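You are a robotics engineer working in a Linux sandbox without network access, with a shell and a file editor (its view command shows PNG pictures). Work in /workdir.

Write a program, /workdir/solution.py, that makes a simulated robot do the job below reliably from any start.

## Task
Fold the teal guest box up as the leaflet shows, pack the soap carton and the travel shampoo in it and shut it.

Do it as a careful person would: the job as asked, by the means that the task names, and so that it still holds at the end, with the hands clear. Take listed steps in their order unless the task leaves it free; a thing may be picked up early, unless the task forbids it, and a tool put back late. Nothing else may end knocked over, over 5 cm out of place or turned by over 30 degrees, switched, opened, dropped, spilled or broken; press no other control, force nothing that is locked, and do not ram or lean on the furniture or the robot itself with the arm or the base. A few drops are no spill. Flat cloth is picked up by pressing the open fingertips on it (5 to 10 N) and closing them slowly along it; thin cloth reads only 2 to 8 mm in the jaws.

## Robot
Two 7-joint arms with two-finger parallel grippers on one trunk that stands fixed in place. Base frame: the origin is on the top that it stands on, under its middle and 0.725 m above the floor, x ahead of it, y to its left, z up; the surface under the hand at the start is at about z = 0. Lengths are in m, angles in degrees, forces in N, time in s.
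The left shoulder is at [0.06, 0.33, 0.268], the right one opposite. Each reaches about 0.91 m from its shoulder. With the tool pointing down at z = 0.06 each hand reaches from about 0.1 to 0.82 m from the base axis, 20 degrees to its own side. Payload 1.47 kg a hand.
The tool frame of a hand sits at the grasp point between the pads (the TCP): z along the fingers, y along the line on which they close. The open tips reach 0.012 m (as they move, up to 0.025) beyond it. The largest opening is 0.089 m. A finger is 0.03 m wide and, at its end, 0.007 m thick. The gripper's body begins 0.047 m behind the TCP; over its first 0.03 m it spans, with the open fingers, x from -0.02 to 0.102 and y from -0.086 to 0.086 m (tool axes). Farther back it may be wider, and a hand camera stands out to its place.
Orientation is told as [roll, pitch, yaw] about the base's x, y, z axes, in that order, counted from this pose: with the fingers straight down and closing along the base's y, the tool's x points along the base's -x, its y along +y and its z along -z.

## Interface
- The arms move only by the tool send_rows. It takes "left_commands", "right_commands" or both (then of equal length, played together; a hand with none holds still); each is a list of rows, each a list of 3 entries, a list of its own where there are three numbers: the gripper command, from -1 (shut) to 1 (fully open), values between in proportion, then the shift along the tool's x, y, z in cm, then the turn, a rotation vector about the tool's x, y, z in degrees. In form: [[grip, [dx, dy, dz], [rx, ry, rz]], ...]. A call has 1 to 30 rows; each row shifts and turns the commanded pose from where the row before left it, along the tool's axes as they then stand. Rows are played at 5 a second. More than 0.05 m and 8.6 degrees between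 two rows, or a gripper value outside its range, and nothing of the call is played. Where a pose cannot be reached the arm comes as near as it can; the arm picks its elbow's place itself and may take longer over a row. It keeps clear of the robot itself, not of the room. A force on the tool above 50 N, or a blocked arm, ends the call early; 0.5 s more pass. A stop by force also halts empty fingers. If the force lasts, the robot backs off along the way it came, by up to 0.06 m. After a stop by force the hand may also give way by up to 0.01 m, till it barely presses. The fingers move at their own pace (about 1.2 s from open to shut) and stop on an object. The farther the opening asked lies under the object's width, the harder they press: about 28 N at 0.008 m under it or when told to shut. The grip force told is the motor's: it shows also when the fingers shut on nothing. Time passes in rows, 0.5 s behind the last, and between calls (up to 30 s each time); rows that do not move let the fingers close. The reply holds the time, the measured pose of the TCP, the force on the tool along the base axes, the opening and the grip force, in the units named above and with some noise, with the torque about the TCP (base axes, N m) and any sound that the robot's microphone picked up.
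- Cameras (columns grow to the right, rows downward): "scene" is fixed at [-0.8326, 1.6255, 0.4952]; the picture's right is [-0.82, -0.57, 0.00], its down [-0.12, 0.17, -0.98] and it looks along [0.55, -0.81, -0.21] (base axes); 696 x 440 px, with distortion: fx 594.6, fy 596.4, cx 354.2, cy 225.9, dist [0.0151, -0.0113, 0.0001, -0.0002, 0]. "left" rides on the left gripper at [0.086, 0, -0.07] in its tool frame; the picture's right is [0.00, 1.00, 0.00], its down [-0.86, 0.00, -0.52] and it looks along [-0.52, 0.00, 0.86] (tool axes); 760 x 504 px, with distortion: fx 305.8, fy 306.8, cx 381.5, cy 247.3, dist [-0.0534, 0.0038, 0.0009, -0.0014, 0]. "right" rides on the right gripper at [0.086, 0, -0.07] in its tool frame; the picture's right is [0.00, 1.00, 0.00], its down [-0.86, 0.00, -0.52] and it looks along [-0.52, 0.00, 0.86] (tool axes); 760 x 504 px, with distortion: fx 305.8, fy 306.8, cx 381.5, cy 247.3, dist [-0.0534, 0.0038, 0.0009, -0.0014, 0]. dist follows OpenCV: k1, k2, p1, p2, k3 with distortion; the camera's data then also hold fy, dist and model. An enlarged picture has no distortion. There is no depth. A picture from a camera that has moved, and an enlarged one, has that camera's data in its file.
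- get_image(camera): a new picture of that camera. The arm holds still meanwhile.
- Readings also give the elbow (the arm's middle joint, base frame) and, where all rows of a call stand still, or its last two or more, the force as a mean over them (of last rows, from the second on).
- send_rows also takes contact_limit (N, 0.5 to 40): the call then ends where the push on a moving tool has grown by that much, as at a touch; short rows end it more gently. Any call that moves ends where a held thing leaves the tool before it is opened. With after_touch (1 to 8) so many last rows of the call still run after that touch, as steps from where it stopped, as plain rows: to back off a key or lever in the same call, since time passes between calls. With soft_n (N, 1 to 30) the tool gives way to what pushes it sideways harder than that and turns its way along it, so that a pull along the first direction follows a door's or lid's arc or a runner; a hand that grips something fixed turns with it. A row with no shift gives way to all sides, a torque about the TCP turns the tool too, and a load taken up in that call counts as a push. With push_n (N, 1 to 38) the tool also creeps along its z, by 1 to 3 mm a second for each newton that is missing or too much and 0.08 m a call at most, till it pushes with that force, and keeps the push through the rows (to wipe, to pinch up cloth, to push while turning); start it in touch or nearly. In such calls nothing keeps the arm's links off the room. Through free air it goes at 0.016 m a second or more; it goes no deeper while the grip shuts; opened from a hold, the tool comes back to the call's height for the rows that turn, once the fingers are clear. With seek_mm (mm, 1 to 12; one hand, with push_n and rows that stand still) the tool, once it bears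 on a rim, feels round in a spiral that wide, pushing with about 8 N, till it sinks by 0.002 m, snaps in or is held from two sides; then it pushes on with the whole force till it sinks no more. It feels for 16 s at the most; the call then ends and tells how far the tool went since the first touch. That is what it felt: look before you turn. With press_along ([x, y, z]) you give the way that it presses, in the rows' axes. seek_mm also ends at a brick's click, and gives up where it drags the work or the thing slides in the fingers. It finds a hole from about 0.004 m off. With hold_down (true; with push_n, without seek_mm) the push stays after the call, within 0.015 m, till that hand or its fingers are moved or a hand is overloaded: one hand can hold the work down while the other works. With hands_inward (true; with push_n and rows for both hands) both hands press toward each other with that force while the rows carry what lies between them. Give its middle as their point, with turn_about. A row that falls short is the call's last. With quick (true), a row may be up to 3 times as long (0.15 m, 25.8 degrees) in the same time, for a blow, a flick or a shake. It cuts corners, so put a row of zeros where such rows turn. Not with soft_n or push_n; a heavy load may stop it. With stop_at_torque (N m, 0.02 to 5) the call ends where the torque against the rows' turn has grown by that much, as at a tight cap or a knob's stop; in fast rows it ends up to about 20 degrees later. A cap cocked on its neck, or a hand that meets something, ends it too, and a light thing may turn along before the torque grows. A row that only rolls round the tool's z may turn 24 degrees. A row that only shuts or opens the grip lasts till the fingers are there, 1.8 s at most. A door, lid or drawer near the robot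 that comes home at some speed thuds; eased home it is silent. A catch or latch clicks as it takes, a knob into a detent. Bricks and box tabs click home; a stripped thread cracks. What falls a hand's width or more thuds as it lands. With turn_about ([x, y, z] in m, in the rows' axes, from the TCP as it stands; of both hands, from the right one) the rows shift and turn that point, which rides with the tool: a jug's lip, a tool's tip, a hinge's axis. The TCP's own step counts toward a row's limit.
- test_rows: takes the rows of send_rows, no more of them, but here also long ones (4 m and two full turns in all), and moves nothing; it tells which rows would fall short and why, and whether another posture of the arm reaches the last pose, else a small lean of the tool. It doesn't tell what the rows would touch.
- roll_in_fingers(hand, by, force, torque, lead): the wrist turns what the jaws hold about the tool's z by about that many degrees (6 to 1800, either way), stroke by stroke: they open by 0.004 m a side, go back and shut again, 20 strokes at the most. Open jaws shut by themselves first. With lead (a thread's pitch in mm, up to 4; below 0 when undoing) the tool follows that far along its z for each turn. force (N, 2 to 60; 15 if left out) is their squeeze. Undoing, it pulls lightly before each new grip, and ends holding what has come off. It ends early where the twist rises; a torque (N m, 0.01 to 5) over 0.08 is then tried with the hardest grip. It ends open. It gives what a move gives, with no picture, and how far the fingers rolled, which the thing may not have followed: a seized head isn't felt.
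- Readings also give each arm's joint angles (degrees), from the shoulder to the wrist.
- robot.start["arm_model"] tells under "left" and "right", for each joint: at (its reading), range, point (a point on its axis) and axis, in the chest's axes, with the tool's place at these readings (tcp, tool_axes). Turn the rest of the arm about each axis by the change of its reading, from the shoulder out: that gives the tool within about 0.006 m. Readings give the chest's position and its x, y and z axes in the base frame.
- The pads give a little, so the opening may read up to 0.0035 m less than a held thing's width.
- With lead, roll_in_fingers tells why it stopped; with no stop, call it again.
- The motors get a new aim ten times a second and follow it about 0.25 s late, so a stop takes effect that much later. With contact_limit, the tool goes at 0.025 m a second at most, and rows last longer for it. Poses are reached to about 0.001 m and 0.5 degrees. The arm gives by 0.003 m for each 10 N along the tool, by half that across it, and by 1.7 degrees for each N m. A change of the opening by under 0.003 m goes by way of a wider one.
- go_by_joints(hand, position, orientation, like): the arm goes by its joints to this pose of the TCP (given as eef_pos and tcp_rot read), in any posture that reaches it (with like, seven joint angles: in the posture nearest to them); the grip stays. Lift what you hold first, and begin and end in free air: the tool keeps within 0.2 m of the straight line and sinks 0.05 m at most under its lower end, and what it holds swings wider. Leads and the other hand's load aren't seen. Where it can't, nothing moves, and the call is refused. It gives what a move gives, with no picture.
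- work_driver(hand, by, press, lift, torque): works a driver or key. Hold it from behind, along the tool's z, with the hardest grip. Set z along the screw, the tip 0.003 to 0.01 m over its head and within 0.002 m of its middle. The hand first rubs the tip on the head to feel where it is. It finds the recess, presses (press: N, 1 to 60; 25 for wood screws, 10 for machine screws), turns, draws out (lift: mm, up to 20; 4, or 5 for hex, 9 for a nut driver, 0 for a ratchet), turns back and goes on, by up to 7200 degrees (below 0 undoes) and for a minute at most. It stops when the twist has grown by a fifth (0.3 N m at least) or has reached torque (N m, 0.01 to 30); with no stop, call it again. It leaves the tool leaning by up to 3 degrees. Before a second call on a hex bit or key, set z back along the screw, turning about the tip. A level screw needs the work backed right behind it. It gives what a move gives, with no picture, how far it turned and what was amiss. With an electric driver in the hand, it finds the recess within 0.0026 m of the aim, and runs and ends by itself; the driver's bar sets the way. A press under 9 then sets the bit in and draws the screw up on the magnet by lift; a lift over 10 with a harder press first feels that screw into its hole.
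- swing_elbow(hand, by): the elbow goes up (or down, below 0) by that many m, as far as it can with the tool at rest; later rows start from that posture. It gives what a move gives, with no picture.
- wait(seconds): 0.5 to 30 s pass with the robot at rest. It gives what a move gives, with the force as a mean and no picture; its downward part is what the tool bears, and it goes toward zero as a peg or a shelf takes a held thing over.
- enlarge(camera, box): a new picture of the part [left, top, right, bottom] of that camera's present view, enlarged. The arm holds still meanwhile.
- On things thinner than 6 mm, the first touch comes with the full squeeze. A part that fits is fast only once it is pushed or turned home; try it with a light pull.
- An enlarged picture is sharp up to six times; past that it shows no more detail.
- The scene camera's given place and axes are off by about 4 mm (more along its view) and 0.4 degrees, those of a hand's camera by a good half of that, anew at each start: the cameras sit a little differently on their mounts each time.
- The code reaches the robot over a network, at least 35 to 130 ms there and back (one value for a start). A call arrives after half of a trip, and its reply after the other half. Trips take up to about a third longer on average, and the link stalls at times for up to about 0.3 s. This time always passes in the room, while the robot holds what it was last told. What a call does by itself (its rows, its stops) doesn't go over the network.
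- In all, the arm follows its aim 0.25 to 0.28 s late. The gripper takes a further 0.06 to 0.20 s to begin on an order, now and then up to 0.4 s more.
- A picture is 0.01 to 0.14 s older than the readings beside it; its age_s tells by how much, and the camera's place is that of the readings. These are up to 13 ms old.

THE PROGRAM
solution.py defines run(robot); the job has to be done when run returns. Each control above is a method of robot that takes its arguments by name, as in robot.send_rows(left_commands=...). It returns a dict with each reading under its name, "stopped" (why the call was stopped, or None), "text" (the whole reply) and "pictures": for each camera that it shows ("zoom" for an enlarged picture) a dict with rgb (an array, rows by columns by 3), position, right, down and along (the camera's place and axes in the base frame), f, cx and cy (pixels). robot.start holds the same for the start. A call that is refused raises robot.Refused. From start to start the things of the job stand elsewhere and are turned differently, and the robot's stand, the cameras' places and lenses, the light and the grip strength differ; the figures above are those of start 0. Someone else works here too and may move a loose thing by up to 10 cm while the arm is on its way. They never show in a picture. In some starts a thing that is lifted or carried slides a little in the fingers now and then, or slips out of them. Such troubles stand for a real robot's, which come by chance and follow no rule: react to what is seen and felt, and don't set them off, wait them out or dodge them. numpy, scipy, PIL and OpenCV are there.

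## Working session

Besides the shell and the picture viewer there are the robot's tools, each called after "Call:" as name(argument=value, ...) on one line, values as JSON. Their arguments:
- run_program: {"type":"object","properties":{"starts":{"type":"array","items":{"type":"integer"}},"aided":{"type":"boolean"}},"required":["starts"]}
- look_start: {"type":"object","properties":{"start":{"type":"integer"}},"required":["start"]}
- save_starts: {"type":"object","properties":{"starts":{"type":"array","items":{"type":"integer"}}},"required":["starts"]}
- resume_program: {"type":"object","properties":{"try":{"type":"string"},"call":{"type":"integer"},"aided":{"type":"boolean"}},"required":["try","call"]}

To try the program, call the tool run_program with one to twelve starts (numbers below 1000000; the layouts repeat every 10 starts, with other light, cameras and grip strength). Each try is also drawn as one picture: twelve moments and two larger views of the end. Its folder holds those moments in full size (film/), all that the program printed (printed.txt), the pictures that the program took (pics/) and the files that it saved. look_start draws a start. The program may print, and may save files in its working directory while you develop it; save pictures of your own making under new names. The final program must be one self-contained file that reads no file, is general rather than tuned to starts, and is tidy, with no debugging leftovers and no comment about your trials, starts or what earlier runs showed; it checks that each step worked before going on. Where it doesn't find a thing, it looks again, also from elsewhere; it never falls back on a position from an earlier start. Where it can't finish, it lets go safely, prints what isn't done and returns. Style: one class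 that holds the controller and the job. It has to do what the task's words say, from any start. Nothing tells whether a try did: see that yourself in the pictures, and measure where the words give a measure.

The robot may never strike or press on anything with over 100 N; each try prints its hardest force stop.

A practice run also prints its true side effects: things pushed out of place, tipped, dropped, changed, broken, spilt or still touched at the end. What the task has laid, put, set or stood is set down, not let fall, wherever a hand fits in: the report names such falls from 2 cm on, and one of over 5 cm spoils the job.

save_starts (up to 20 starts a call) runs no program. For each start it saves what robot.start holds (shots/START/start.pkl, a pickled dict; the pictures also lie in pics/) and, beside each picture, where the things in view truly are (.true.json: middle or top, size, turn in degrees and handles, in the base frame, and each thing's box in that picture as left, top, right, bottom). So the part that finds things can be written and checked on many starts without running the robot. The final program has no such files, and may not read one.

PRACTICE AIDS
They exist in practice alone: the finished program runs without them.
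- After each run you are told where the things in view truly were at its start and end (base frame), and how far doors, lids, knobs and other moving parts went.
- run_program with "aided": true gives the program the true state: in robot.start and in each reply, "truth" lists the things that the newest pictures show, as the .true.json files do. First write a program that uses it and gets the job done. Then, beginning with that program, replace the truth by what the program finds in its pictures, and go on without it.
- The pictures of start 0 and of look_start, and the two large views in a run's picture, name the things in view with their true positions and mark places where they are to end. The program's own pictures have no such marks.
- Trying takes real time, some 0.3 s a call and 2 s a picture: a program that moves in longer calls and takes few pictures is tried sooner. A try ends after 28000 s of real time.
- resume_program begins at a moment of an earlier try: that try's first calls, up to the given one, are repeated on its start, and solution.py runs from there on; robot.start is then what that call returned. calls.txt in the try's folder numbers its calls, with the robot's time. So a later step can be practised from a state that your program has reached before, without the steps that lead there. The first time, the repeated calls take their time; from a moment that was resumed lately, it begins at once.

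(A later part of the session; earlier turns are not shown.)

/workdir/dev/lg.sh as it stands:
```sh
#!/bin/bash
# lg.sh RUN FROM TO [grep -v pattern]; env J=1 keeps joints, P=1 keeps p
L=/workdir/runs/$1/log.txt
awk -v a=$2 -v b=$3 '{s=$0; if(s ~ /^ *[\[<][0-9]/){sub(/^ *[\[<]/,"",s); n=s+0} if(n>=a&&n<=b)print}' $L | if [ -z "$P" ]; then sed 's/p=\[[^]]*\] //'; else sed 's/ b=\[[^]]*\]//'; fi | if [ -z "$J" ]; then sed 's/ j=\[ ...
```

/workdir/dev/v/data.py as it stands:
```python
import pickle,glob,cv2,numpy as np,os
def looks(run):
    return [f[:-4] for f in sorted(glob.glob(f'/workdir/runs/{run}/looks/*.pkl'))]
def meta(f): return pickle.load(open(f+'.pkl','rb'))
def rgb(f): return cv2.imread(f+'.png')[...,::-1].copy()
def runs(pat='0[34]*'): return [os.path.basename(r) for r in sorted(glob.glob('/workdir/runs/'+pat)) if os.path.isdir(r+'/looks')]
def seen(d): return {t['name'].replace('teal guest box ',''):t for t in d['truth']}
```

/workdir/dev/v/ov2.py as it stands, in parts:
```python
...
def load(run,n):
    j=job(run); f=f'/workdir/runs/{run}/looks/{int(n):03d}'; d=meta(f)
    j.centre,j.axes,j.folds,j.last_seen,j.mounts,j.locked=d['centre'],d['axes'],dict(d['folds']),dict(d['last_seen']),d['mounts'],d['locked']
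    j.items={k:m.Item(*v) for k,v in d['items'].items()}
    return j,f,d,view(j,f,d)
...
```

```bash
cd /workdir; for s in 100 101 102 103 104 105 106 107 108 109 117 127; do echo -n "$s: "; grep -m3 -E "^\[[123] " runs/041_start$s/log.txt | sed 's/ b=.*j=/ j=/' | cut -c1-95 | tr '\n' '|' | tr -s ' '; echo; done; python3 - <<'EOF'
import pickle
for s in range(10):
    d=pickle.load(open(f'/workdir/shots/{s}/start.pkl','rb')); print(s,d['left_eef_pos'],d['right_eef_pos'])
EOF
P=1 dev/lg.sh 041_start109 1 38 | grep -E "^[0-9]" | cut -c1-100
```

```text
100: [1 4s] by_joints<travel<survey r p=[ 0.3 -0.16 0.24] j=[ -6 -44 32 144 22 76 13] |[2 10s] travel<survey<repeat l p=[0.299 0.158 0.329] j=[-14 -46 32 129 22 92 10] |[3 12s] travel<survey<repeat l p=[0.302 0.161 0.24 ] j=[-13 -47 37 143 27 79 8] |
101: [1 4s] by_joints<travel<survey r p=[ 0.3 -0.16 0.246] j=[ -6 -44 32 143 22 78 13] |[2 4s] travel<survey<repeat r p=[ 0.3 -0.16 0.24] j=[ -6 -44 32 144 23 76 13] |[3 8s] by_joints<travel<survey l p=[0.299 0.159 0.329] j=[ 36 -36 0 130 0 86 36] |
102: [1 2s] by_joints<travel<survey r p=[ 0.345 -0.047 0.318] j=[ 3 -19 35 116 11 80 -59] |[2 4s] by_joints<travel<survey r p=[ 0.3 -0.16 0.308] j=[-10 -44 30 133 21 88 12] |[3 5s] travel<survey<repeat r p=[ 0.3 -0.159 0.242] j=[ -8 -45 34 143 24 78 12] |
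103: [1 4s] by_joints<travel<survey l p=[0.3 0.16 0.326] j=[ -2 -41 25 130 16 88 17] |[2 5s] travel<survey<repeat l p=[0.3 0.16 0.24] j=[ 0 -42 28 144 19 75 17] |[3 8s] by_joints<travel<survey r p=[ 0.3 -0.16 0.325] j=[ 36 -36 0 131 0 85 36] |
104: [1 4s] by_joints<travel<survey r p=[ 0.3 -0.16 0.295] j=[ -7 -44 30 135 20 85 13] |[2 5s] travel<survey<repeat r p=[ 0.3 -0.159 0.239] j=[ -6 -44 33 144 23 76 13] |[3 12s] travel<survey<repeat l p=[0.298 0.16 0.242] j=[ -7 -45 33 144 23 77 12] |
105: [1 4s] by_joints<travel<survey l p=[0.3 0.16 0.24] j=[ -6 -44 32 144 23 77 13] |[2 10s] travel<survey<repeat r p=[ 0.302 -0.159 0.239] j=[ -9 -45 34 144 24 77 11] |
106: [1 2s] by_joints<travel<survey l p=[0.347 0.059 0.324] j=[ 6 -20 32 116 10 82 -60] |[2 5s] by_joints<travel<survey l p=[0.3 0.16 0.313] j=[ -1 -41 25 132 16 86 18] |[3 6s] travel<survey<repeat l p=[0.299 0.16 0.237] j=[ 1 -42 28 145 19 74 17] |
107: [1 2s] by_joints<travel<survey r p=[ 0.372 -0.153 0.249] j=[ 29 -23 0 134 0 69 -64] |[2 5s] by_joints<travel<survey r p=[ 0.3 -0.16 0.24] j=[ 26 -37 7 145 5 71 30] |[3 9s] by_joints<travel<survey l p=[0.3 0.16 0.297] j=[ 9 -39 19 135 12 82 22] |
108: [1 4s] by_joints<travel<survey l p=[0.3 0.16 0.243] j=[ -6 -44 32 143 23 77 13] |[2 4s] travel<survey<repeat l p=[0.3 0.16 0.24] j=[ -6 -44 32 144 23 77 13] |[3 11s] travel<survey<repeat r p=[ 0.3 -0.159 0.248] j=[ -5 -44 31 143 21 78 14] |
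109: [1 2s] by_joints<travel<survey r p=[ 0.347 -0.059 0.314] j=[ 5 -20 32 118 11 80 -60] |[2 4s] by_joints<travel<survey r p=[ 0.3 -0.16 0.305] j=[ -9 -44 30 134 21 87 12] |[3 5s] travel<survey<repeat r p=[ 0.299 -0.159 0.24 ] j=[ -8 -45 34 144 23 77 12] |
117: [1 4s] by_joints<travel<survey l p=[0.301 0.16 0.258] j=[ 9 -39 20 142 13 76 22] |[2 5s] travel<survey<repeat l p=[0.3 0.16 0.24] j=[ 10 -39 21 145 14 73 22] |[3 11s] travel<survey<repeat r p=[ 0.3 -0.16 0.239] j=[ 40 -36 -4 145 -3 71 38] |
127: [1 4s] by_joints<travel<survey r p=[ 0.3 -0.16 0.31] j=[ 16 -38 13 134 8 83 26] |[2 5s] travel<survey<repeat r p=[ 0.298 -0.161 0.241] j=[ 17 -38 15 145 10 73 25] |[3 11s] travel<survey<repeat l p=[0.301 0.16 0.241] j=[ 43 -36 -6 145 -4 72 40] |
0 [0.0684, 0.7306, 0.2872] [0.4595, 0.0552, 0.2628]
1 [0.0684, 0.7304, 0.341] [0.4564, 0.0767, 0.2725]
2 [0.0687, 0.7305, 0.3361] [0.4558, 0.0806, 0.2344]
3 [0.4551, -0.0839, 0.3007] [0.0681, -0.7302, 0.3409]
4 [0.1205, 0.7258, 0.3172] [0.4593, -0.0571, 0.2415]
5 [0.3902, -0.032, 0.3094] [0.068, -0.7304, 0.342]
6 [0.4619, -0.0266, 0.329] [0.0683, -0.7302, 0.3342]
7 [0.3437, 0.1877, 0.341] [0.364, -0.1449, 0.3347]
8 [0.3877, -0.055, 0.2781] [0.0683, -0.7304, 0.3386]
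9 [0.1864, 0.7101, 0.252] [0.4538, 0.0904, 0.2373]
1 by_joints<travel<survey r p=[0.347 -0.059 0.314] b= e=[-0. 0.1 -0.5]/0 F=[-0.3,0.2,-0.4] w=88.8 
2 by_joints<travel<survey r p=[0.3 -0.16 0.305] b= e=[0.1 -0.4 -0.]/0 F=[0.9,0.1,0.6] w=88.8 
3 travel<survey r p=[0.299 -0.159 0.24] b= e=[-0.6 0.6 -0.3]/0 F=[-0.1,-0.4,1.3] w=88.8 
4 travel<survey l p=[0.299 0.159 0.24] b= e=[-1.2 -1.4 0.2]/0 F=[-0.4,-0.2,-0.4] w=88.7 
7 by_joints<true_up<rise l p=[0.3 0.16 0.24] b= e=[-0.3 0.1 0.4]/0 F=[0.3,0.6,-0.1] w=88.7 
8 travel<survey l p=[0.29 0.14 0.209] b= e=[-0. 0. -1.4]/0 F=[-0.7,1.2,-0.5] w=88.7 
9 by_joints<travel<survey r p=[0.29 -0.14 0.24] b= e=[-0. -0.1 -0.1]/0 F=[0.3,0.6,0.1] w=88.8 
10 travel<survey r p=[0.29 -0.14 0.209] b= e=[0.4 -0.2 -1.2]/0 F=[-0.5,-1.2,-0.1] w=88.8 
13 travel<survey l p=[0.3 0.299 0.3] e=[0.4 -0.7 0.4]/0 F=[0.4,0.1,-0.5] w=88.7 
14 by_joints<travel<survey r p=[0.3 -0.3 0.3] e=[0.3 0.4 0.3]/0 F=[-0.2,-0.7,-0.9] w=88.8 
17 travel<survey l p=[0.372 0.15 0.329] e=[2.3 -0. -1.2]/0 F=[-0.3,-0.3,0.0] w=88.7 
18 travel<survey r p=[0.37 -0.151 0.33] e=[-0.5 -0.9 0.2]/0 F=[0.3,-0.4,0.9] w=88.8 
21 travel<park<make_room r p=[0.29 -0.344 0.119] e=[-0.1 0.7 -0.9]/0 F=[-0.6,-0.2,0.2] w=88.8 
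25 by_joints<true_up<rise l p=[0.37 0.149 0.33] e=[0.1 -0.6 0.]/0 F=[-0.7,-0.3,-0.2] w=88.7 
26 travel<pick<move_away l p=[0.028 -0.115 0.091] e=[-1.4 0.5 0.3]/0 F=[0.3,0.5,-0.1] w=78.2 
28 pick<move_away l p=[0.03 -0.117 0.056] e=[-0.5 0.7 -0.3]/0 F=[-0.2,-0.6,-0.4] w=78.2 
29 pick<move_away l p=[0.031 -0.117 0.011] e=[0.1 0.5 0.4]/0 F=[-0.2,0.1,-0.6] w=78.2 
30 set_gap<pick<move_away l p=[0.03 -0.117 0.011] e=[-0.4 0.5 0.3]/0 F=[0.8,0.6,0.1] w=52.2 
31 pick<move_away l p=[0.031 -0.116 0.06] e=[0.1 1.6 -0.7]/0 F=[0.8,0.3,-1.8] w=52.2 
32 by_joints<true_up<rise l p=[0.031 -0.118 0.061] e=[-0.3 0.1 -0.1]/0 F=[-0.5,0.0,-0.6] w=52.2 
33 travel<bring_over<put_aside l p=[0.278 0.404 0.06] e=[0.4 -0.9 -0.8]/0 F=[0.2,0.6,-0.3] w=52.2 
34 touch_down<put_aside<move_away l p=[0.278 0.405 0.012] e=[0.9 -0.2 4.6]/0 F=[-1.0,0.0,2.2] w=52.2
35 set_gap<release<put_aside l p=[0.278 0.405 0.011] e=[1. -0.1 -0.5]/0 F=[-1.5,0.5,-0.3] w=57.5 
36 rise<release<put_aside l p=[0.279 0.403 0.101] e=[1.5 -1.8 1.2]/0 F=[0.3,0.7,-0.2] w=57.5 
37 by_joints<true_up<rise l p=[0.277 0.405 0.1] e=[-0.3 0.2 -0.1]/0 F=[0.6,0.1,0.2] w=57.5 
```

Call:
save_starts(starts=[109,119,129,139,149,100,110,120,111,121,112,122,113,123,114,124,115,116,118,137])

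```text
shots/109: start.pkl, pics/000_scene.true.json, pics/000_right.true.json, pics/000_left.true.json
shots/119: start.pkl, pics/000_scene.true.json, pics/000_right.true.json, pics/000_left.true.json
shots/129: start.pkl, pics/000_scene.true.json, pics/000_right.true.json, pics/000_left.true.json
shots/139: start.pkl, pics/000_scene.true.json, pics/000_right.true.json, pics/000_left.true.json
shots/149: start.pkl, pics/000_scene.true.json, pics/000_right.true.json, pics/000_left.true.json
shots/100: start.pkl, pics/000_scene.true.json, pics/000_right.true.json, pics/000_left.true.json
shots/110: start.pkl, pics/000_scene.true.json, pics/000_right.true.json, pics/000_left.true.json
shots/120: start.pkl, pics/000_scene.true.json, pics/000_right.true.json, pics/000_left.true.json
shots/111: start.pkl, pics/000_scene.true.json, pics/000_right.true.json, pics/000_left.true.json
shots/121: start.pkl, pics/000_scene.true.json, pics/000_right.true.json, pics/000_left.true.json
shots/112: start.pkl, pics/000_scene.true.json, pics/000_right.true.json, pics/000_left.true.json
shots/122: start.pkl, pics/000_scene.true.json, pics/000_right.true.json, pics/000_left.true.json
shots/113: start.pkl, pics/000_scene.true.json, pics/000_right.true.json, pics/000_left.true.json
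shots/123: start.pkl, pics/000_scene.true.json, pics/000_right.true.json, pics/000_left.true.json
shots/114: start.pkl, pics/000_scene.true.json, pics/000_right.true.json, pics/000_left.true.json
shots/124: start.pkl, pics/000_scene.true.json, pics/000_right.true.json, pics/000_left.true.json
shots/115: start.pkl, pics/000_scene.true.json, pics/000_right.true.json, pics/000_left.true.json
shots/116: start.pkl, pics/000_scene.true.json, pics/000_right.true.json, pics/000_left.true.json
shots/118: start.pkl, pics/000_scene.true.json, pics/000_right.true.json, pics/000_left.true.json
shots/137: start.pkl, pics/000_scene.true.json, pics/000_right.true.json, pics/000_left.true.json
```

```bash
cd /workdir; python3 - <<'EOF'
import pickle,os,numpy as np
for s in sorted(map(int,os.listdir('shots')),key=lambda s:(s%10,s)):
    d=pickle.load(open(f'/workdir/shots/{s}/start.pkl','rb')); print(s,np.round(d['left_eef_pos'],2),np.round(d['right_eef_pos'],2),'elb',np.round(d['left_elbow'][1],2),np.round(d['right_elbow'][1],2),'cam',np.round(d['pictures']['scene']['position'],2))
EOF
cd dev; python3 - <<'EOF'
import sys; sys.path[:0]=['v']
from data import *
import glob
ims=[cv2.imread(f'/workdir/shots/{s}/pics/000_scene.png') for s in (9,109,7,137)]
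cv2.imwrite('/tmp/a.png',np.vstack([np.hstack(ims[:2]),np.hstack(ims[2:])]))
EOF
```

```text
0 [0.07 0.73 0.29] [0.46 0.06 0.26] elb 0.3 -0.25 cam [-0.83  1.63  0.5 ]
100 [0.07 0.73 0.34] [0.46 0.04 0.24] elb 0.31 -0.25 cam [-0.9   1.02  1.29]
110 [0.07 0.73 0.24] [0.46 0.08 0.24] elb 0.31 -0.23 cam [-0.97  1.46  0.66]
120 [0.07 0.73 0.3 ] [0.51 0.02 0.3 ] elb 0.3 -0.26 cam [ 0.09 -0.27  0.96]
1 [0.07 0.73 0.34] [0.46 0.08 0.27] elb 0.3 -0.23 cam [ 0.69 -0.82  0.47]
111 [0.07 0.73 0.34] [0.39 0.05 0.31] elb 0.3 -0.27 cam [ 0.38 -0.48  0.63]
121 [0.07 0.73 0.34] [0.46 0.08 0.3 ] elb 0.3 -0.23 cam [0.53 0.13 1.4 ]
2 [0.07 0.73 0.34] [0.46 0.08 0.23] elb 0.3 -0.23 cam [ 1.06 -0.46  1.41]
112 [0.07 0.73 0.34] [0.39 0.04 0.3 ] elb 0.31 -0.28 cam [ 0.41 -0.49  0.69]
122 [0.07 0.73 0.31] [0.46 0.06 0.26] elb 0.31 -0.24 cam [0.46 0.33 1.06]
3 [ 0.46 -0.08  0.3 ] [ 0.07 -0.73  0.34] elb 0.23 -0.31 cam [-0.11 -0.02  0.78]
113 [ 0.46 -0.01  0.31] [ 0.07 -0.73  0.26] elb 0.28 -0.31 cam [-0.36  0.33  0.8 ]
123 [ 0.46 -0.06  0.25] [ 0.07 -0.73  0.28] elb 0.24 -0.31 cam [-0.11  0.25  0.99]
4 [0.12 0.73 0.32] [ 0.46 -0.06  0.24] elb 0.3 -0.3 cam [-0.04 -0.36  1.  ]
114 [0.12 0.73 0.28] [0.54 0.02 0.25] elb 0.31 -0.25 cam [-0.21 -0.32  0.97]
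124 [0.12 0.73 0.3 ] [ 0.5  -0.04  0.27] elb 0.3 -0.29 cam [-0.22 -0.39  0.92]
5 [ 0.39 -0.03  0.31] [ 0.07 -0.73  0.34] elb 0.29 -0.3 cam [ 0.66 -1.2   0.93]
115 [ 0.46 -0.07  0.21] [ 0.07 -0.73  0.33] elb 0.23 -0.3 cam [ 0.5  -0.88  0.82]
6 [ 0.46 -0.03  0.33] [ 0.07 -0.73  0.33] elb 0.26 -0.3 cam [-0.09  0.3   0.95]
116 [ 0.46 -0.03  0.26] [ 0.07 -0.73  0.3 ] elb 0.26 -0.3 cam [-0.16  0.29  0.94]
7 [0.34 0.19 0.34] [ 0.36 -0.14  0.33] elb 0.44 -0.42 cam [ 0.57 -0.49  0.8 ]
137 [0.48 0.24 0.24] [ 0.38 -0.11  0.33] elb 0.45 -0.37 cam [ 0.77 -0.44  0.69]
8 [ 0.39 -0.06  0.28] [ 0.07 -0.73  0.34] elb 0.27 -0.3 cam [-0.26  0.27  0.93]
118 [ 0.39 -0.06  0.29] [ 0.07 -0.73  0.33] elb 0.27 -0.3 cam [-0.28  0.24  0.94]
9 [0.19 0.71 0.25] [0.45 0.09 0.24] elb 0.31 -0.23 cam [0.29 0.09 1.07]
109 [0.36 0.53 0.34] [0.39 0.03 0.32] elb 0.26 -0.28 cam [ 0.43 -0.57  0.43]
119 [0.19 0.71 0.3 ] [0.46 0.07 0.25] elb 0.31 -0.24 cam [0.4  0.01 1.03]
129 [0.19 0.71 0.34] [0.49 0.08 0.23] elb 0.31 -0.22 cam [ 0.62 -0.87  0.52]
139 [0.19 0.71 0.28] [0.38 0.08 0.31] elb 0.31 -0.26 cam [0.32 0.03 1.05]
149 [0.41 0.44 0.29] [0.46 0.01 0.29] elb 0.22 -0.27 cam [ 0.86 -0.77  0.35]
```

View /tmp/a.png

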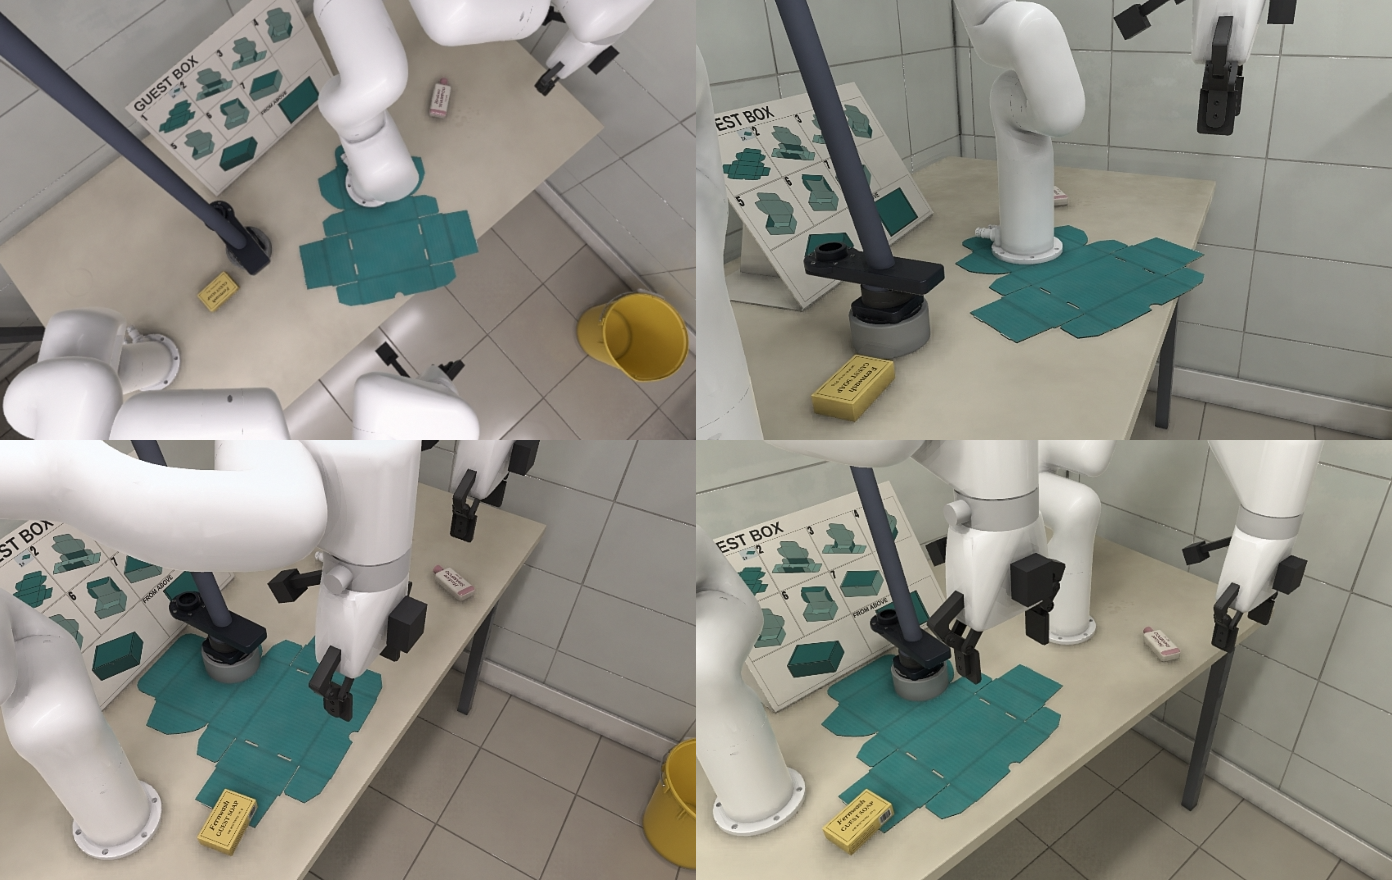

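```bash
cd /workdir; ctx(){ n=$(grep -n "$2" runs/041_start$1/log.txt | head -1 | cut -d: -f1); echo "--- $1 $2"; sed -n "$((n-$3)),$((n+$4))p" runs/041_start$1/log.txt | grep -v -E "<way|<test|<route" | sed 's/ b=\[[^]]*\]//; s/box=.*tilt=.*//; s/  */ /g; s/, /,/g; s/\[ /[/g; s/ \]/]/g' | cut -c1-${5:-200}; }; ctx 104 "finger came" 9 0; grep "survey err" runs/041_start104/log.txt; ctx 105 "slipped" 8 0;  ctx 107 "slipped" 7 0; grep "survey err" runs/041_start10[57]/log.txt; ctx 105 "left arm did not" 7 0 240; ctx 108 "left arm did not" 5 0 240
```

```text
--- 104 finger came
 <pick soap left 1 15
[329 518s] by_joints<true_up<rise l p=[0.292 0.111 0.103] e=[-0.2 0.1 -0.1]/0 F=[0.6,0.3,-0.4] w=59.9 j=[23 -22 21 156 11 45 124] 
[330 521s] travel<pick<pack_one l p=[0.221 0.457 0.083] e=[0.4 0. -1.]/0 F=[0.4,0.6,0.5] w=77.6 j=[-6 -36 -39 164 -20 61 30] 
 <331> check_item<pick: 
 <item soap [0.209 0.438 54.461] 0.052 merit 11749 area 11891
 <item soap [0.209 0.445 32.329] 0.024 merit 6908 area 11026
 <item soap [0.209 0.438 54.337] 0.052 merit 11757 area 11889
[332 523s] pick<pack_one<repeat l p=[0.214 0.448 0.05] e=[-1.1 0.8 -0.5]/0 F=[-0.1,-0.1,-1.6] w=77.6 j=[-4 -32 -43 168 -22 53 30] 
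[333 525s] pick<pack_one<repeat l p=[0.212 0.443 0.028] e=[3.2 4.8 20.9]/0 F=[-0.7,-1.0,3.5] w=78.1 j=[-3 -27 -45 170 -22 47 29] row 7 (left hand): touch
 <333> MISHAP a finger came down on the soap
   (12) survey err 0.7 0.2 -0.3  soap:[0 2] shampoo:[0 1] 
   (346) survey err 0.2 -1.1 0.1  soap:[1 1] shampoo:[ 1 -1] 
--- 105 slipped
 <42> check_item<pick: 
 <item shampoo [0.108 0.172 95.071] 0.042 merit 1628 area 1669
 <item shampoo [0.109 0.174 277.19] 0.022 merit 174 area 1571
 <item shampoo [0.108 0.172 94.96] 0.042 merit 1614 area 1660
[43 54s] pick<move_away<repeat r p=[0.109 0.16 0.051] e=[0.1 0.2 0.4]/0 F=[-0.5,-0.2,1.0] w=67.8 j=[74 12 10 138 4 16 164] 
[44 57s] pick<move_away<repeat r p=[0.108 0.171 0.007] e=[0.8 -0.1 0.1]/0 F=[1.1,0.5,-0.3] w=67.8 j=[80 20 5 135 8 10 162] 
[45 58s] set_gap<pick<move_away r p=[0.107 0.172 0.006] e=[-0.4 0.6 -0.6]/0 F=[-0.1,-0.7,-0.2] w=41.9 j=[80 19 5 135 8 11 162] 
[46 59s] pick<move_away<repeat r p=[0.107 0.16 0.056] e=[-1.2 -1. 0.1]/0 F=[-1.0,0.4,-0.5] w=32.3 j=[80 10 4 138 7 18 162] 
 <46> MISHAP the shampoo has slipped from the fingers
--- 107 slipped
[310 517s] pick<pack_one<repeat l p=[0.242 0.413 0.005] e=[0.9 -0.4 -1.7]/0 F=[-0.4,0.5,-0.7] w=67.7 j=[-52 -20 44 173 9 35 136] 
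[311 519s] set_gap<pick<pack_one l p=[0.242 0.413 0.006] e=[0.6 -0.1 -1.2]/0 F=[0.4,0.1,-0.1] w=42.1 j=[-51 -22 43 172 10 37 135] 
[312 520s] pick<pack_one<repeat l p=[0.25 0.408 0.055] e=[-0.9 -0.5 -0.6]/0 F=[0.5,0.3,0.5] w=35.8 j=[-45 -34 37 169 14 52 131] 
[313 521s] rise<travel<bring_over l p=[0.25 0.408 0.056] e=[-1.2 -1. -3.6]/0 F=[-0.4,-0.6,0.0] w=32.0 j=[-45 -34 37 169 14 52 131] row 1 (left hand): the held thing left the tool
[314 522s] rise<travel<bring_over l p=[0.25 0.409 0.06] e=[-0.4 0.2 0.]/0 F=[0.6,0.4,0.4] w=32.0 j=[-45 -34 37 168 13 53 132] 
[315 528s] by_joints<travel<bring_over l p=[0.29 0.344 0.06] e=[0.2 -0.5 0.1]/0 F=[-0.8,-1.3,0.8] w=32.0 j=[-16 -32 0 172 20 46 -121] 
 <315> MISHAP the shampoo has slipped from the fingers
runs/041_start105/log.txt:   (11) survey err 0.6 -0.8 -0.6  soap:[-2 -2] shampoo:[1 0] 
runs/041_start105/log.txt:   (30) survey err 0.4 -1.0 -0.6  soap:[-2 -2] shampoo:[2 0] 
runs/041_start105/log.txt:   (59) survey err 0.6 -0.9 -0.6  soap:[-2 -2] shampoo:[ 3 -1] 
runs/041_start105/log.txt:   (411) survey err -0.3 0.4 0.0  soap:[-1  0] shampoo:[-3  0] 
runs/041_start107/log.txt:   (10) survey err -0.1 -0.0 -0.6  soap:[-2 -1] shampoo:[ 1 -2] 
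runs/041_start107/log.txt:   (327) survey err -0.8 -0.7 -0.3  soap:[-3 -2] shampoo:[ 0 -2] 
--- 105 left arm did not
 <item soap [0.198 -0.55 120.718] 0.024 merit 6561 area 9805
 <item soap [0.198 -0.557 98.958] 0.052 merit 11796 area 12173
[386 611s] pick<pack_one<repeat r p=[0.198 -0.556 0.056] e=[0.2 1.1 -0.1]/0 F=[-0.3,-0.6,-0.1] w=78.4 j=[-55 -24 -4 169 -3 35 -155] 
[387 614s] pick<pack_one<repeat r p=[0.198 -0.557 0.009] e=[0.6 -0.4 -2.2]/0 F=[-0.1,-0.2,-0.1] w=78.4 j=[-54 -10 -6 170 -3 21 -156] 
[388 615s] set_gap<pick<pack_one r p=[0.198 -0.558 0.011] e=[0.7 -0.9 0.1]/0 F=[0.4,-0.1,0.7] w=52.0 j=[-54 -14 -6 170 -3 24 -155] 
[389 616s] pick<pack_one<repeat r p=[0.198 -0.557 0.062] e=[-0.2 -0.5 1.2]/0 F=[-0.9,0.7,-0.7] w=52.0 j=[-56 -26 -4 168 -3 38 -156] 
[390 618s] travel<park<make_room l p=[0.288 0.253 0.114] e=[-2. 3. -5.6]/0 F=[0.4,0.5,-0.4] w=60.1 j=[-16 -51 37 166 32 62 83] 
 <390> MISHAP the left arm did not get where it was sent
--- 108 left arm did not
[27 33s] rise<travel<bring_over l p=[0.244 0.24 0.06] e=[-0. 0.3 0.4]/0 F=[-0.3,0.2,-0.5] w=52.0 j=[-22 -36 49 164 33 62 168] 
 <refused left [0.2895 0.345 0.06] it found no way there; nothing moved
[29 37s] by_joints<travel<bring_over l p=[0.29 0.3 0.2] e=[0.4 -0.1 -0.]/0 F=[0.6,-0.1,-1.5] w=52.0 j=[-4 -52 9 157 7 74 0] 
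[30 40s] by_joints<travel<bring_over l p=[0.291 0.344 0.063] e=[1.7 -1.3 2.6]/2 F=[0.1,0.1,-0.7] w=42.4 j=[-24 -32 10 171 27 48 -124] ft hand): the held thing left the tool heard: thud
 <30> MISHAP the left arm did not get where it was sent
```

```bash
cd /workdir; for f in runs/04[01]_*/log.txt runs/039_*/log.txt; do awk -v f=${f:5:12} '/^\[/{split($0,a," j="); j=a[2]; sub(/\].*/,"]",j); match($0,/ [lr] p=\[[^]]*\]/); h=substr($0,RSTART+1,1); p[h]=substr($0,RSTART+3,RLENGTH-3); J[h]=j; if(w>0){w--; if(w==0) print "      then",p[h],J[h]}} /<refused/{h=substr($2,1,1); t=$0; sub(/it found.*/,"",t); print f,p[h],J[h],t; w=2}' $f; done | tr -s ' ' | paste - - | cut -c1-230 | awk '!s[substr($0,14,22)]++'; grep -E "soap carton" -o -h runs/041_start104/log.txt | head -1; python3 - <<'EOF'
import pickle
for n in (331,338,339,345,346):
    try: d=pickle.load(open(f'/workdir/runs/041_start104/looks/{n}.pkl','rb')); t=d['known']['soap carton']; print(n,t['centre'],t['yaw'])
    except Exception as e: pass
EOF
```

```text
040_start17/ p=[0.251 0.408 0.059] [-37 -31 27 168 6 52 137] <refused left [0.2895 0.345 0.06 ] 	 then p=[0.289 0.345 0.061] [ -16 -32 -1 172 20 46 -121]
040_start2/l p=[ 0.149 -0.178 0.06 ] [ 45 -40 29 172 12 57 141] <refused right [ 0.2895 -0.345 0.06 ] 	 then p=[ 0.29 -0.345 0.06 ] [ -24 -32 10 171 27 48 -126]
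040_start22/ p=[ 0.165 -0.158 0.06 ] [ 27 -36 44 167 21 57 140] <refused right [ 0.2895 -0.345 0.06 ] 	 then p=[ 0.289 -0.345 0.06 ] [ -24 -32 9 171 27 47 -126]
040_start27/ p=[0.252 0.409 0.06 ] [-40 -32 31 168 9 53 136] <refused left [0.2895 0.345 0.06 ] 	 then p=[0.29 0.345 0.06 ] [ -16 -32 0 172 20 46 -121]
040_start3/l p=[ 0.29 -0.48 0.259] [-33 -41 0 144 0 77 -33] <refused right [0.0996 0.1506 0.1 ] 	040_start3/l p=[ 0.29 -0.3 0.2 ] [ 7 -51 0 159 0 72 8] <refused right [0.0996 0.1506 0.1 ] 
 then p=[0.1 0.151 0.085] [ 75 6 10 139 8 21 157]	040_start37/ p=[0.252 0.41 0.06 ] [-38 -32 29 168 6 53 137] <refused left [0.2895 0.345 0.06 ] 
 then p=[0.289 0.345 0.06 ] [ -16 -32 0 172 20 46 -121]	040_start4/l p=[ 0.134 -0.217 0.104] [-59 -43 75 154 40 105 165] <refused right [ 0.1346 -0.2168 0.1207] 
 then p=[ 0.288 -0.344 0.059] [ -4 -2 42 158 -41 68 158]	040_start6/l p=[ 0.071 -0.535 0.06 ] [-74 -27 -6 167 -11 54 163] <refused right [ 0.2895 -0.345 0.06 ] 
 then p=[ 0.29 -0.345 0.06 ] [ -16 -31 0 171 20 46 -120]	040_start7/l p=[0.251 0.409 0.06 ] [-18 -28 6 168 -8 53 148] <refused left [0.2895 0.345 0.06 ] 
 then p=[ 0.154 -0.036 0.101] [ 1 40 93 133 133 -60 37]	041_start102 p=[ 0.165 -0.158 0.059] [ 28 -35 43 167 20 56 140] <refused right [ 0.2895 -0.345 0.06 ] 
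 then p=[ 0.29 -0.345 0.06 ] [ -24 -31 9 171 26 47 -126]	041_start103 p=[0.293 0.042 0.209] [ 12 -23 35 137 16 63 38] <refused left [0.3 0.16 0.24] 
 then p=[0.3 0.16 0.241] [ -6 -44 32 144 22 77 13]	041_start103 p=[ 0.298 -0.11 0.218] [ 31 -29 10 143 5 66 36] <refused right [ 0.2966 -0.1066 0.2176] 
 then p=[0.294 0.031 0.218] [ 11 -23 36 133 14 67 40]	041_start103 p=[0.294 0.042 0.21 ] [ 12 -24 35 137 16 63 38] <refused left [0.3 0.16 0.24] 
041_start103 p=[0.294 0.042 0.21 ] [ 12 -24 35 137 16 63 38] <refused left [0.29 0.3 0.2176] 	041_start103 p=[0.294 0.042 0.21 ] [ 12 -24 35 137 16 63 38] <refused left [0.3 0.16 0.24] 
041_start103 p=[0.294 0.043 0.215] [ 12 -24 35 136 16 64 38] <refused left [0.294 0.0422 0.2176] 	041_start103 p=[ 0.298 -0.11 0.218] [ 31 -29 10 143 5 66 36] <refused right [ 0.3004 -0.1165 0.2208] 
 then p=[0.3 0.159 0.241] [ -6 -44 33 144 22 77 13]	041_start104 p=[ 0.29 -0.345 0.12 ] [ -8 -46 5 169 4 57 -7] <refused right [ 0.1655 -0.2217 0.1 ] 
 then p=[ 0.166 -0.222 0.1 ] [-68 -38 82 150 38 101 166]	041_start104 p=[ 0.138 -0.217 0.107] [-60 -43 75 154 40 105 165] <refused right [ 0.1361 -0.217 0.1208] 
 then p=[ 0.289 -0.345 0.061] [ -4 -3 42 158 -41 68 158]	041_start106 p=[ 0.069 -0.532 0.06 ] [-64 -29 -18 167 -18 56 167] <refused right [ 0.2895 -0.345 0.06 ] 
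 then p=[ 0.289 -0.345 0.06 ] [ -16 -32 0 171 20 46 -120]	041_start107 p=[0.257 0.405 0.06 ] [-49 -35 43 167 17 54 129] <refused left [0.2895 0.345 0.06 ] 
 then p=[0.291 0.344 0.063] [ -24 -32 10 171 27 48 -124]	041_start117 p=[ 0.295 -0.055 0.221] [ 8 -28 36 136 18 68 34] <refused right [ 0.2956 -0.0548 0.2225] 
 then p=[0.299 0.16 0.241] [ 8 -40 21 145 15 73 21]	041_start117 p=[ 0.297 -0.055 0.222] [ 0 -30 42 134 21 70 31] <refused right [ 0.2979 -0.0538 0.2231] 
041_start117 p=[ 0.297 -0.055 0.222] [ 0 -30 42 134 21 70 31] <refused right [ 0.2979 -0.0538 0.2231] 	 then p=[0.301 0.16 0.241] [ 7 -40 23 144 15 74 20]
039_start12/ p=[ 0.166 -0.159 0.06 ] [ 27 -36 44 167 20 56 140] <refused right [ 0.2895 -0.345 0.06 ] 	 then p=[ 0.289 -0.345 0.06 ] [ -24 -32 9 171 26 48 -125]
039_start22/ p=[ 0.164 -0.159 0.059] [ 27 -36 43 167 21 57 140] <refused right [ 0.2895 -0.345 0.06 ] 	 then p=[ 0.29 -0.345 0.06 ] [ -24 -32 10 171 27 48 -125]
039_start27/ p=[0.252 0.408 0.06 ] [-37 -32 28 168 6 52 138] <refused left [0.2895 0.345 0.06 ] 	 then p=[0.29 0.345 0.06 ] [ -16 -32 0 172 20 46 -121]
039_start4/l p=[ 0.134 -0.217 0.103] [-59 -43 75 154 40 105 165] <refused right [ 0.1346 -0.2168 0.1208] 	 then p=[ 0.29 -0.345 0.12 ] [ -9 -47 6 169 5 58 -8]
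039_start6/l p=[ 0.07 -0.535 0.06 ] [-59 -29 -24 166 -21 56 170] <refused right [ 0.2895 -0.345 0.06 ] 	 then p=[ 0.29 -0.345 0.06 ] [ -16 -31 0 171 20 46 -120]
039_start7/l p=[0.251 0.408 0.061] [-39 -32 30 168 8 53 136] <refused left [0.2895 0.345 0.06 ] 	 then p=[0.289 0.345 0.059] [ -16 -32 0 172 20 46 -120]
331 [0.208, 0.438, 0.012] -126.0
345 [0.168, 0.471, 0.012] -119.0
346 [0.168, 0.471, 0.012] -119.0
```

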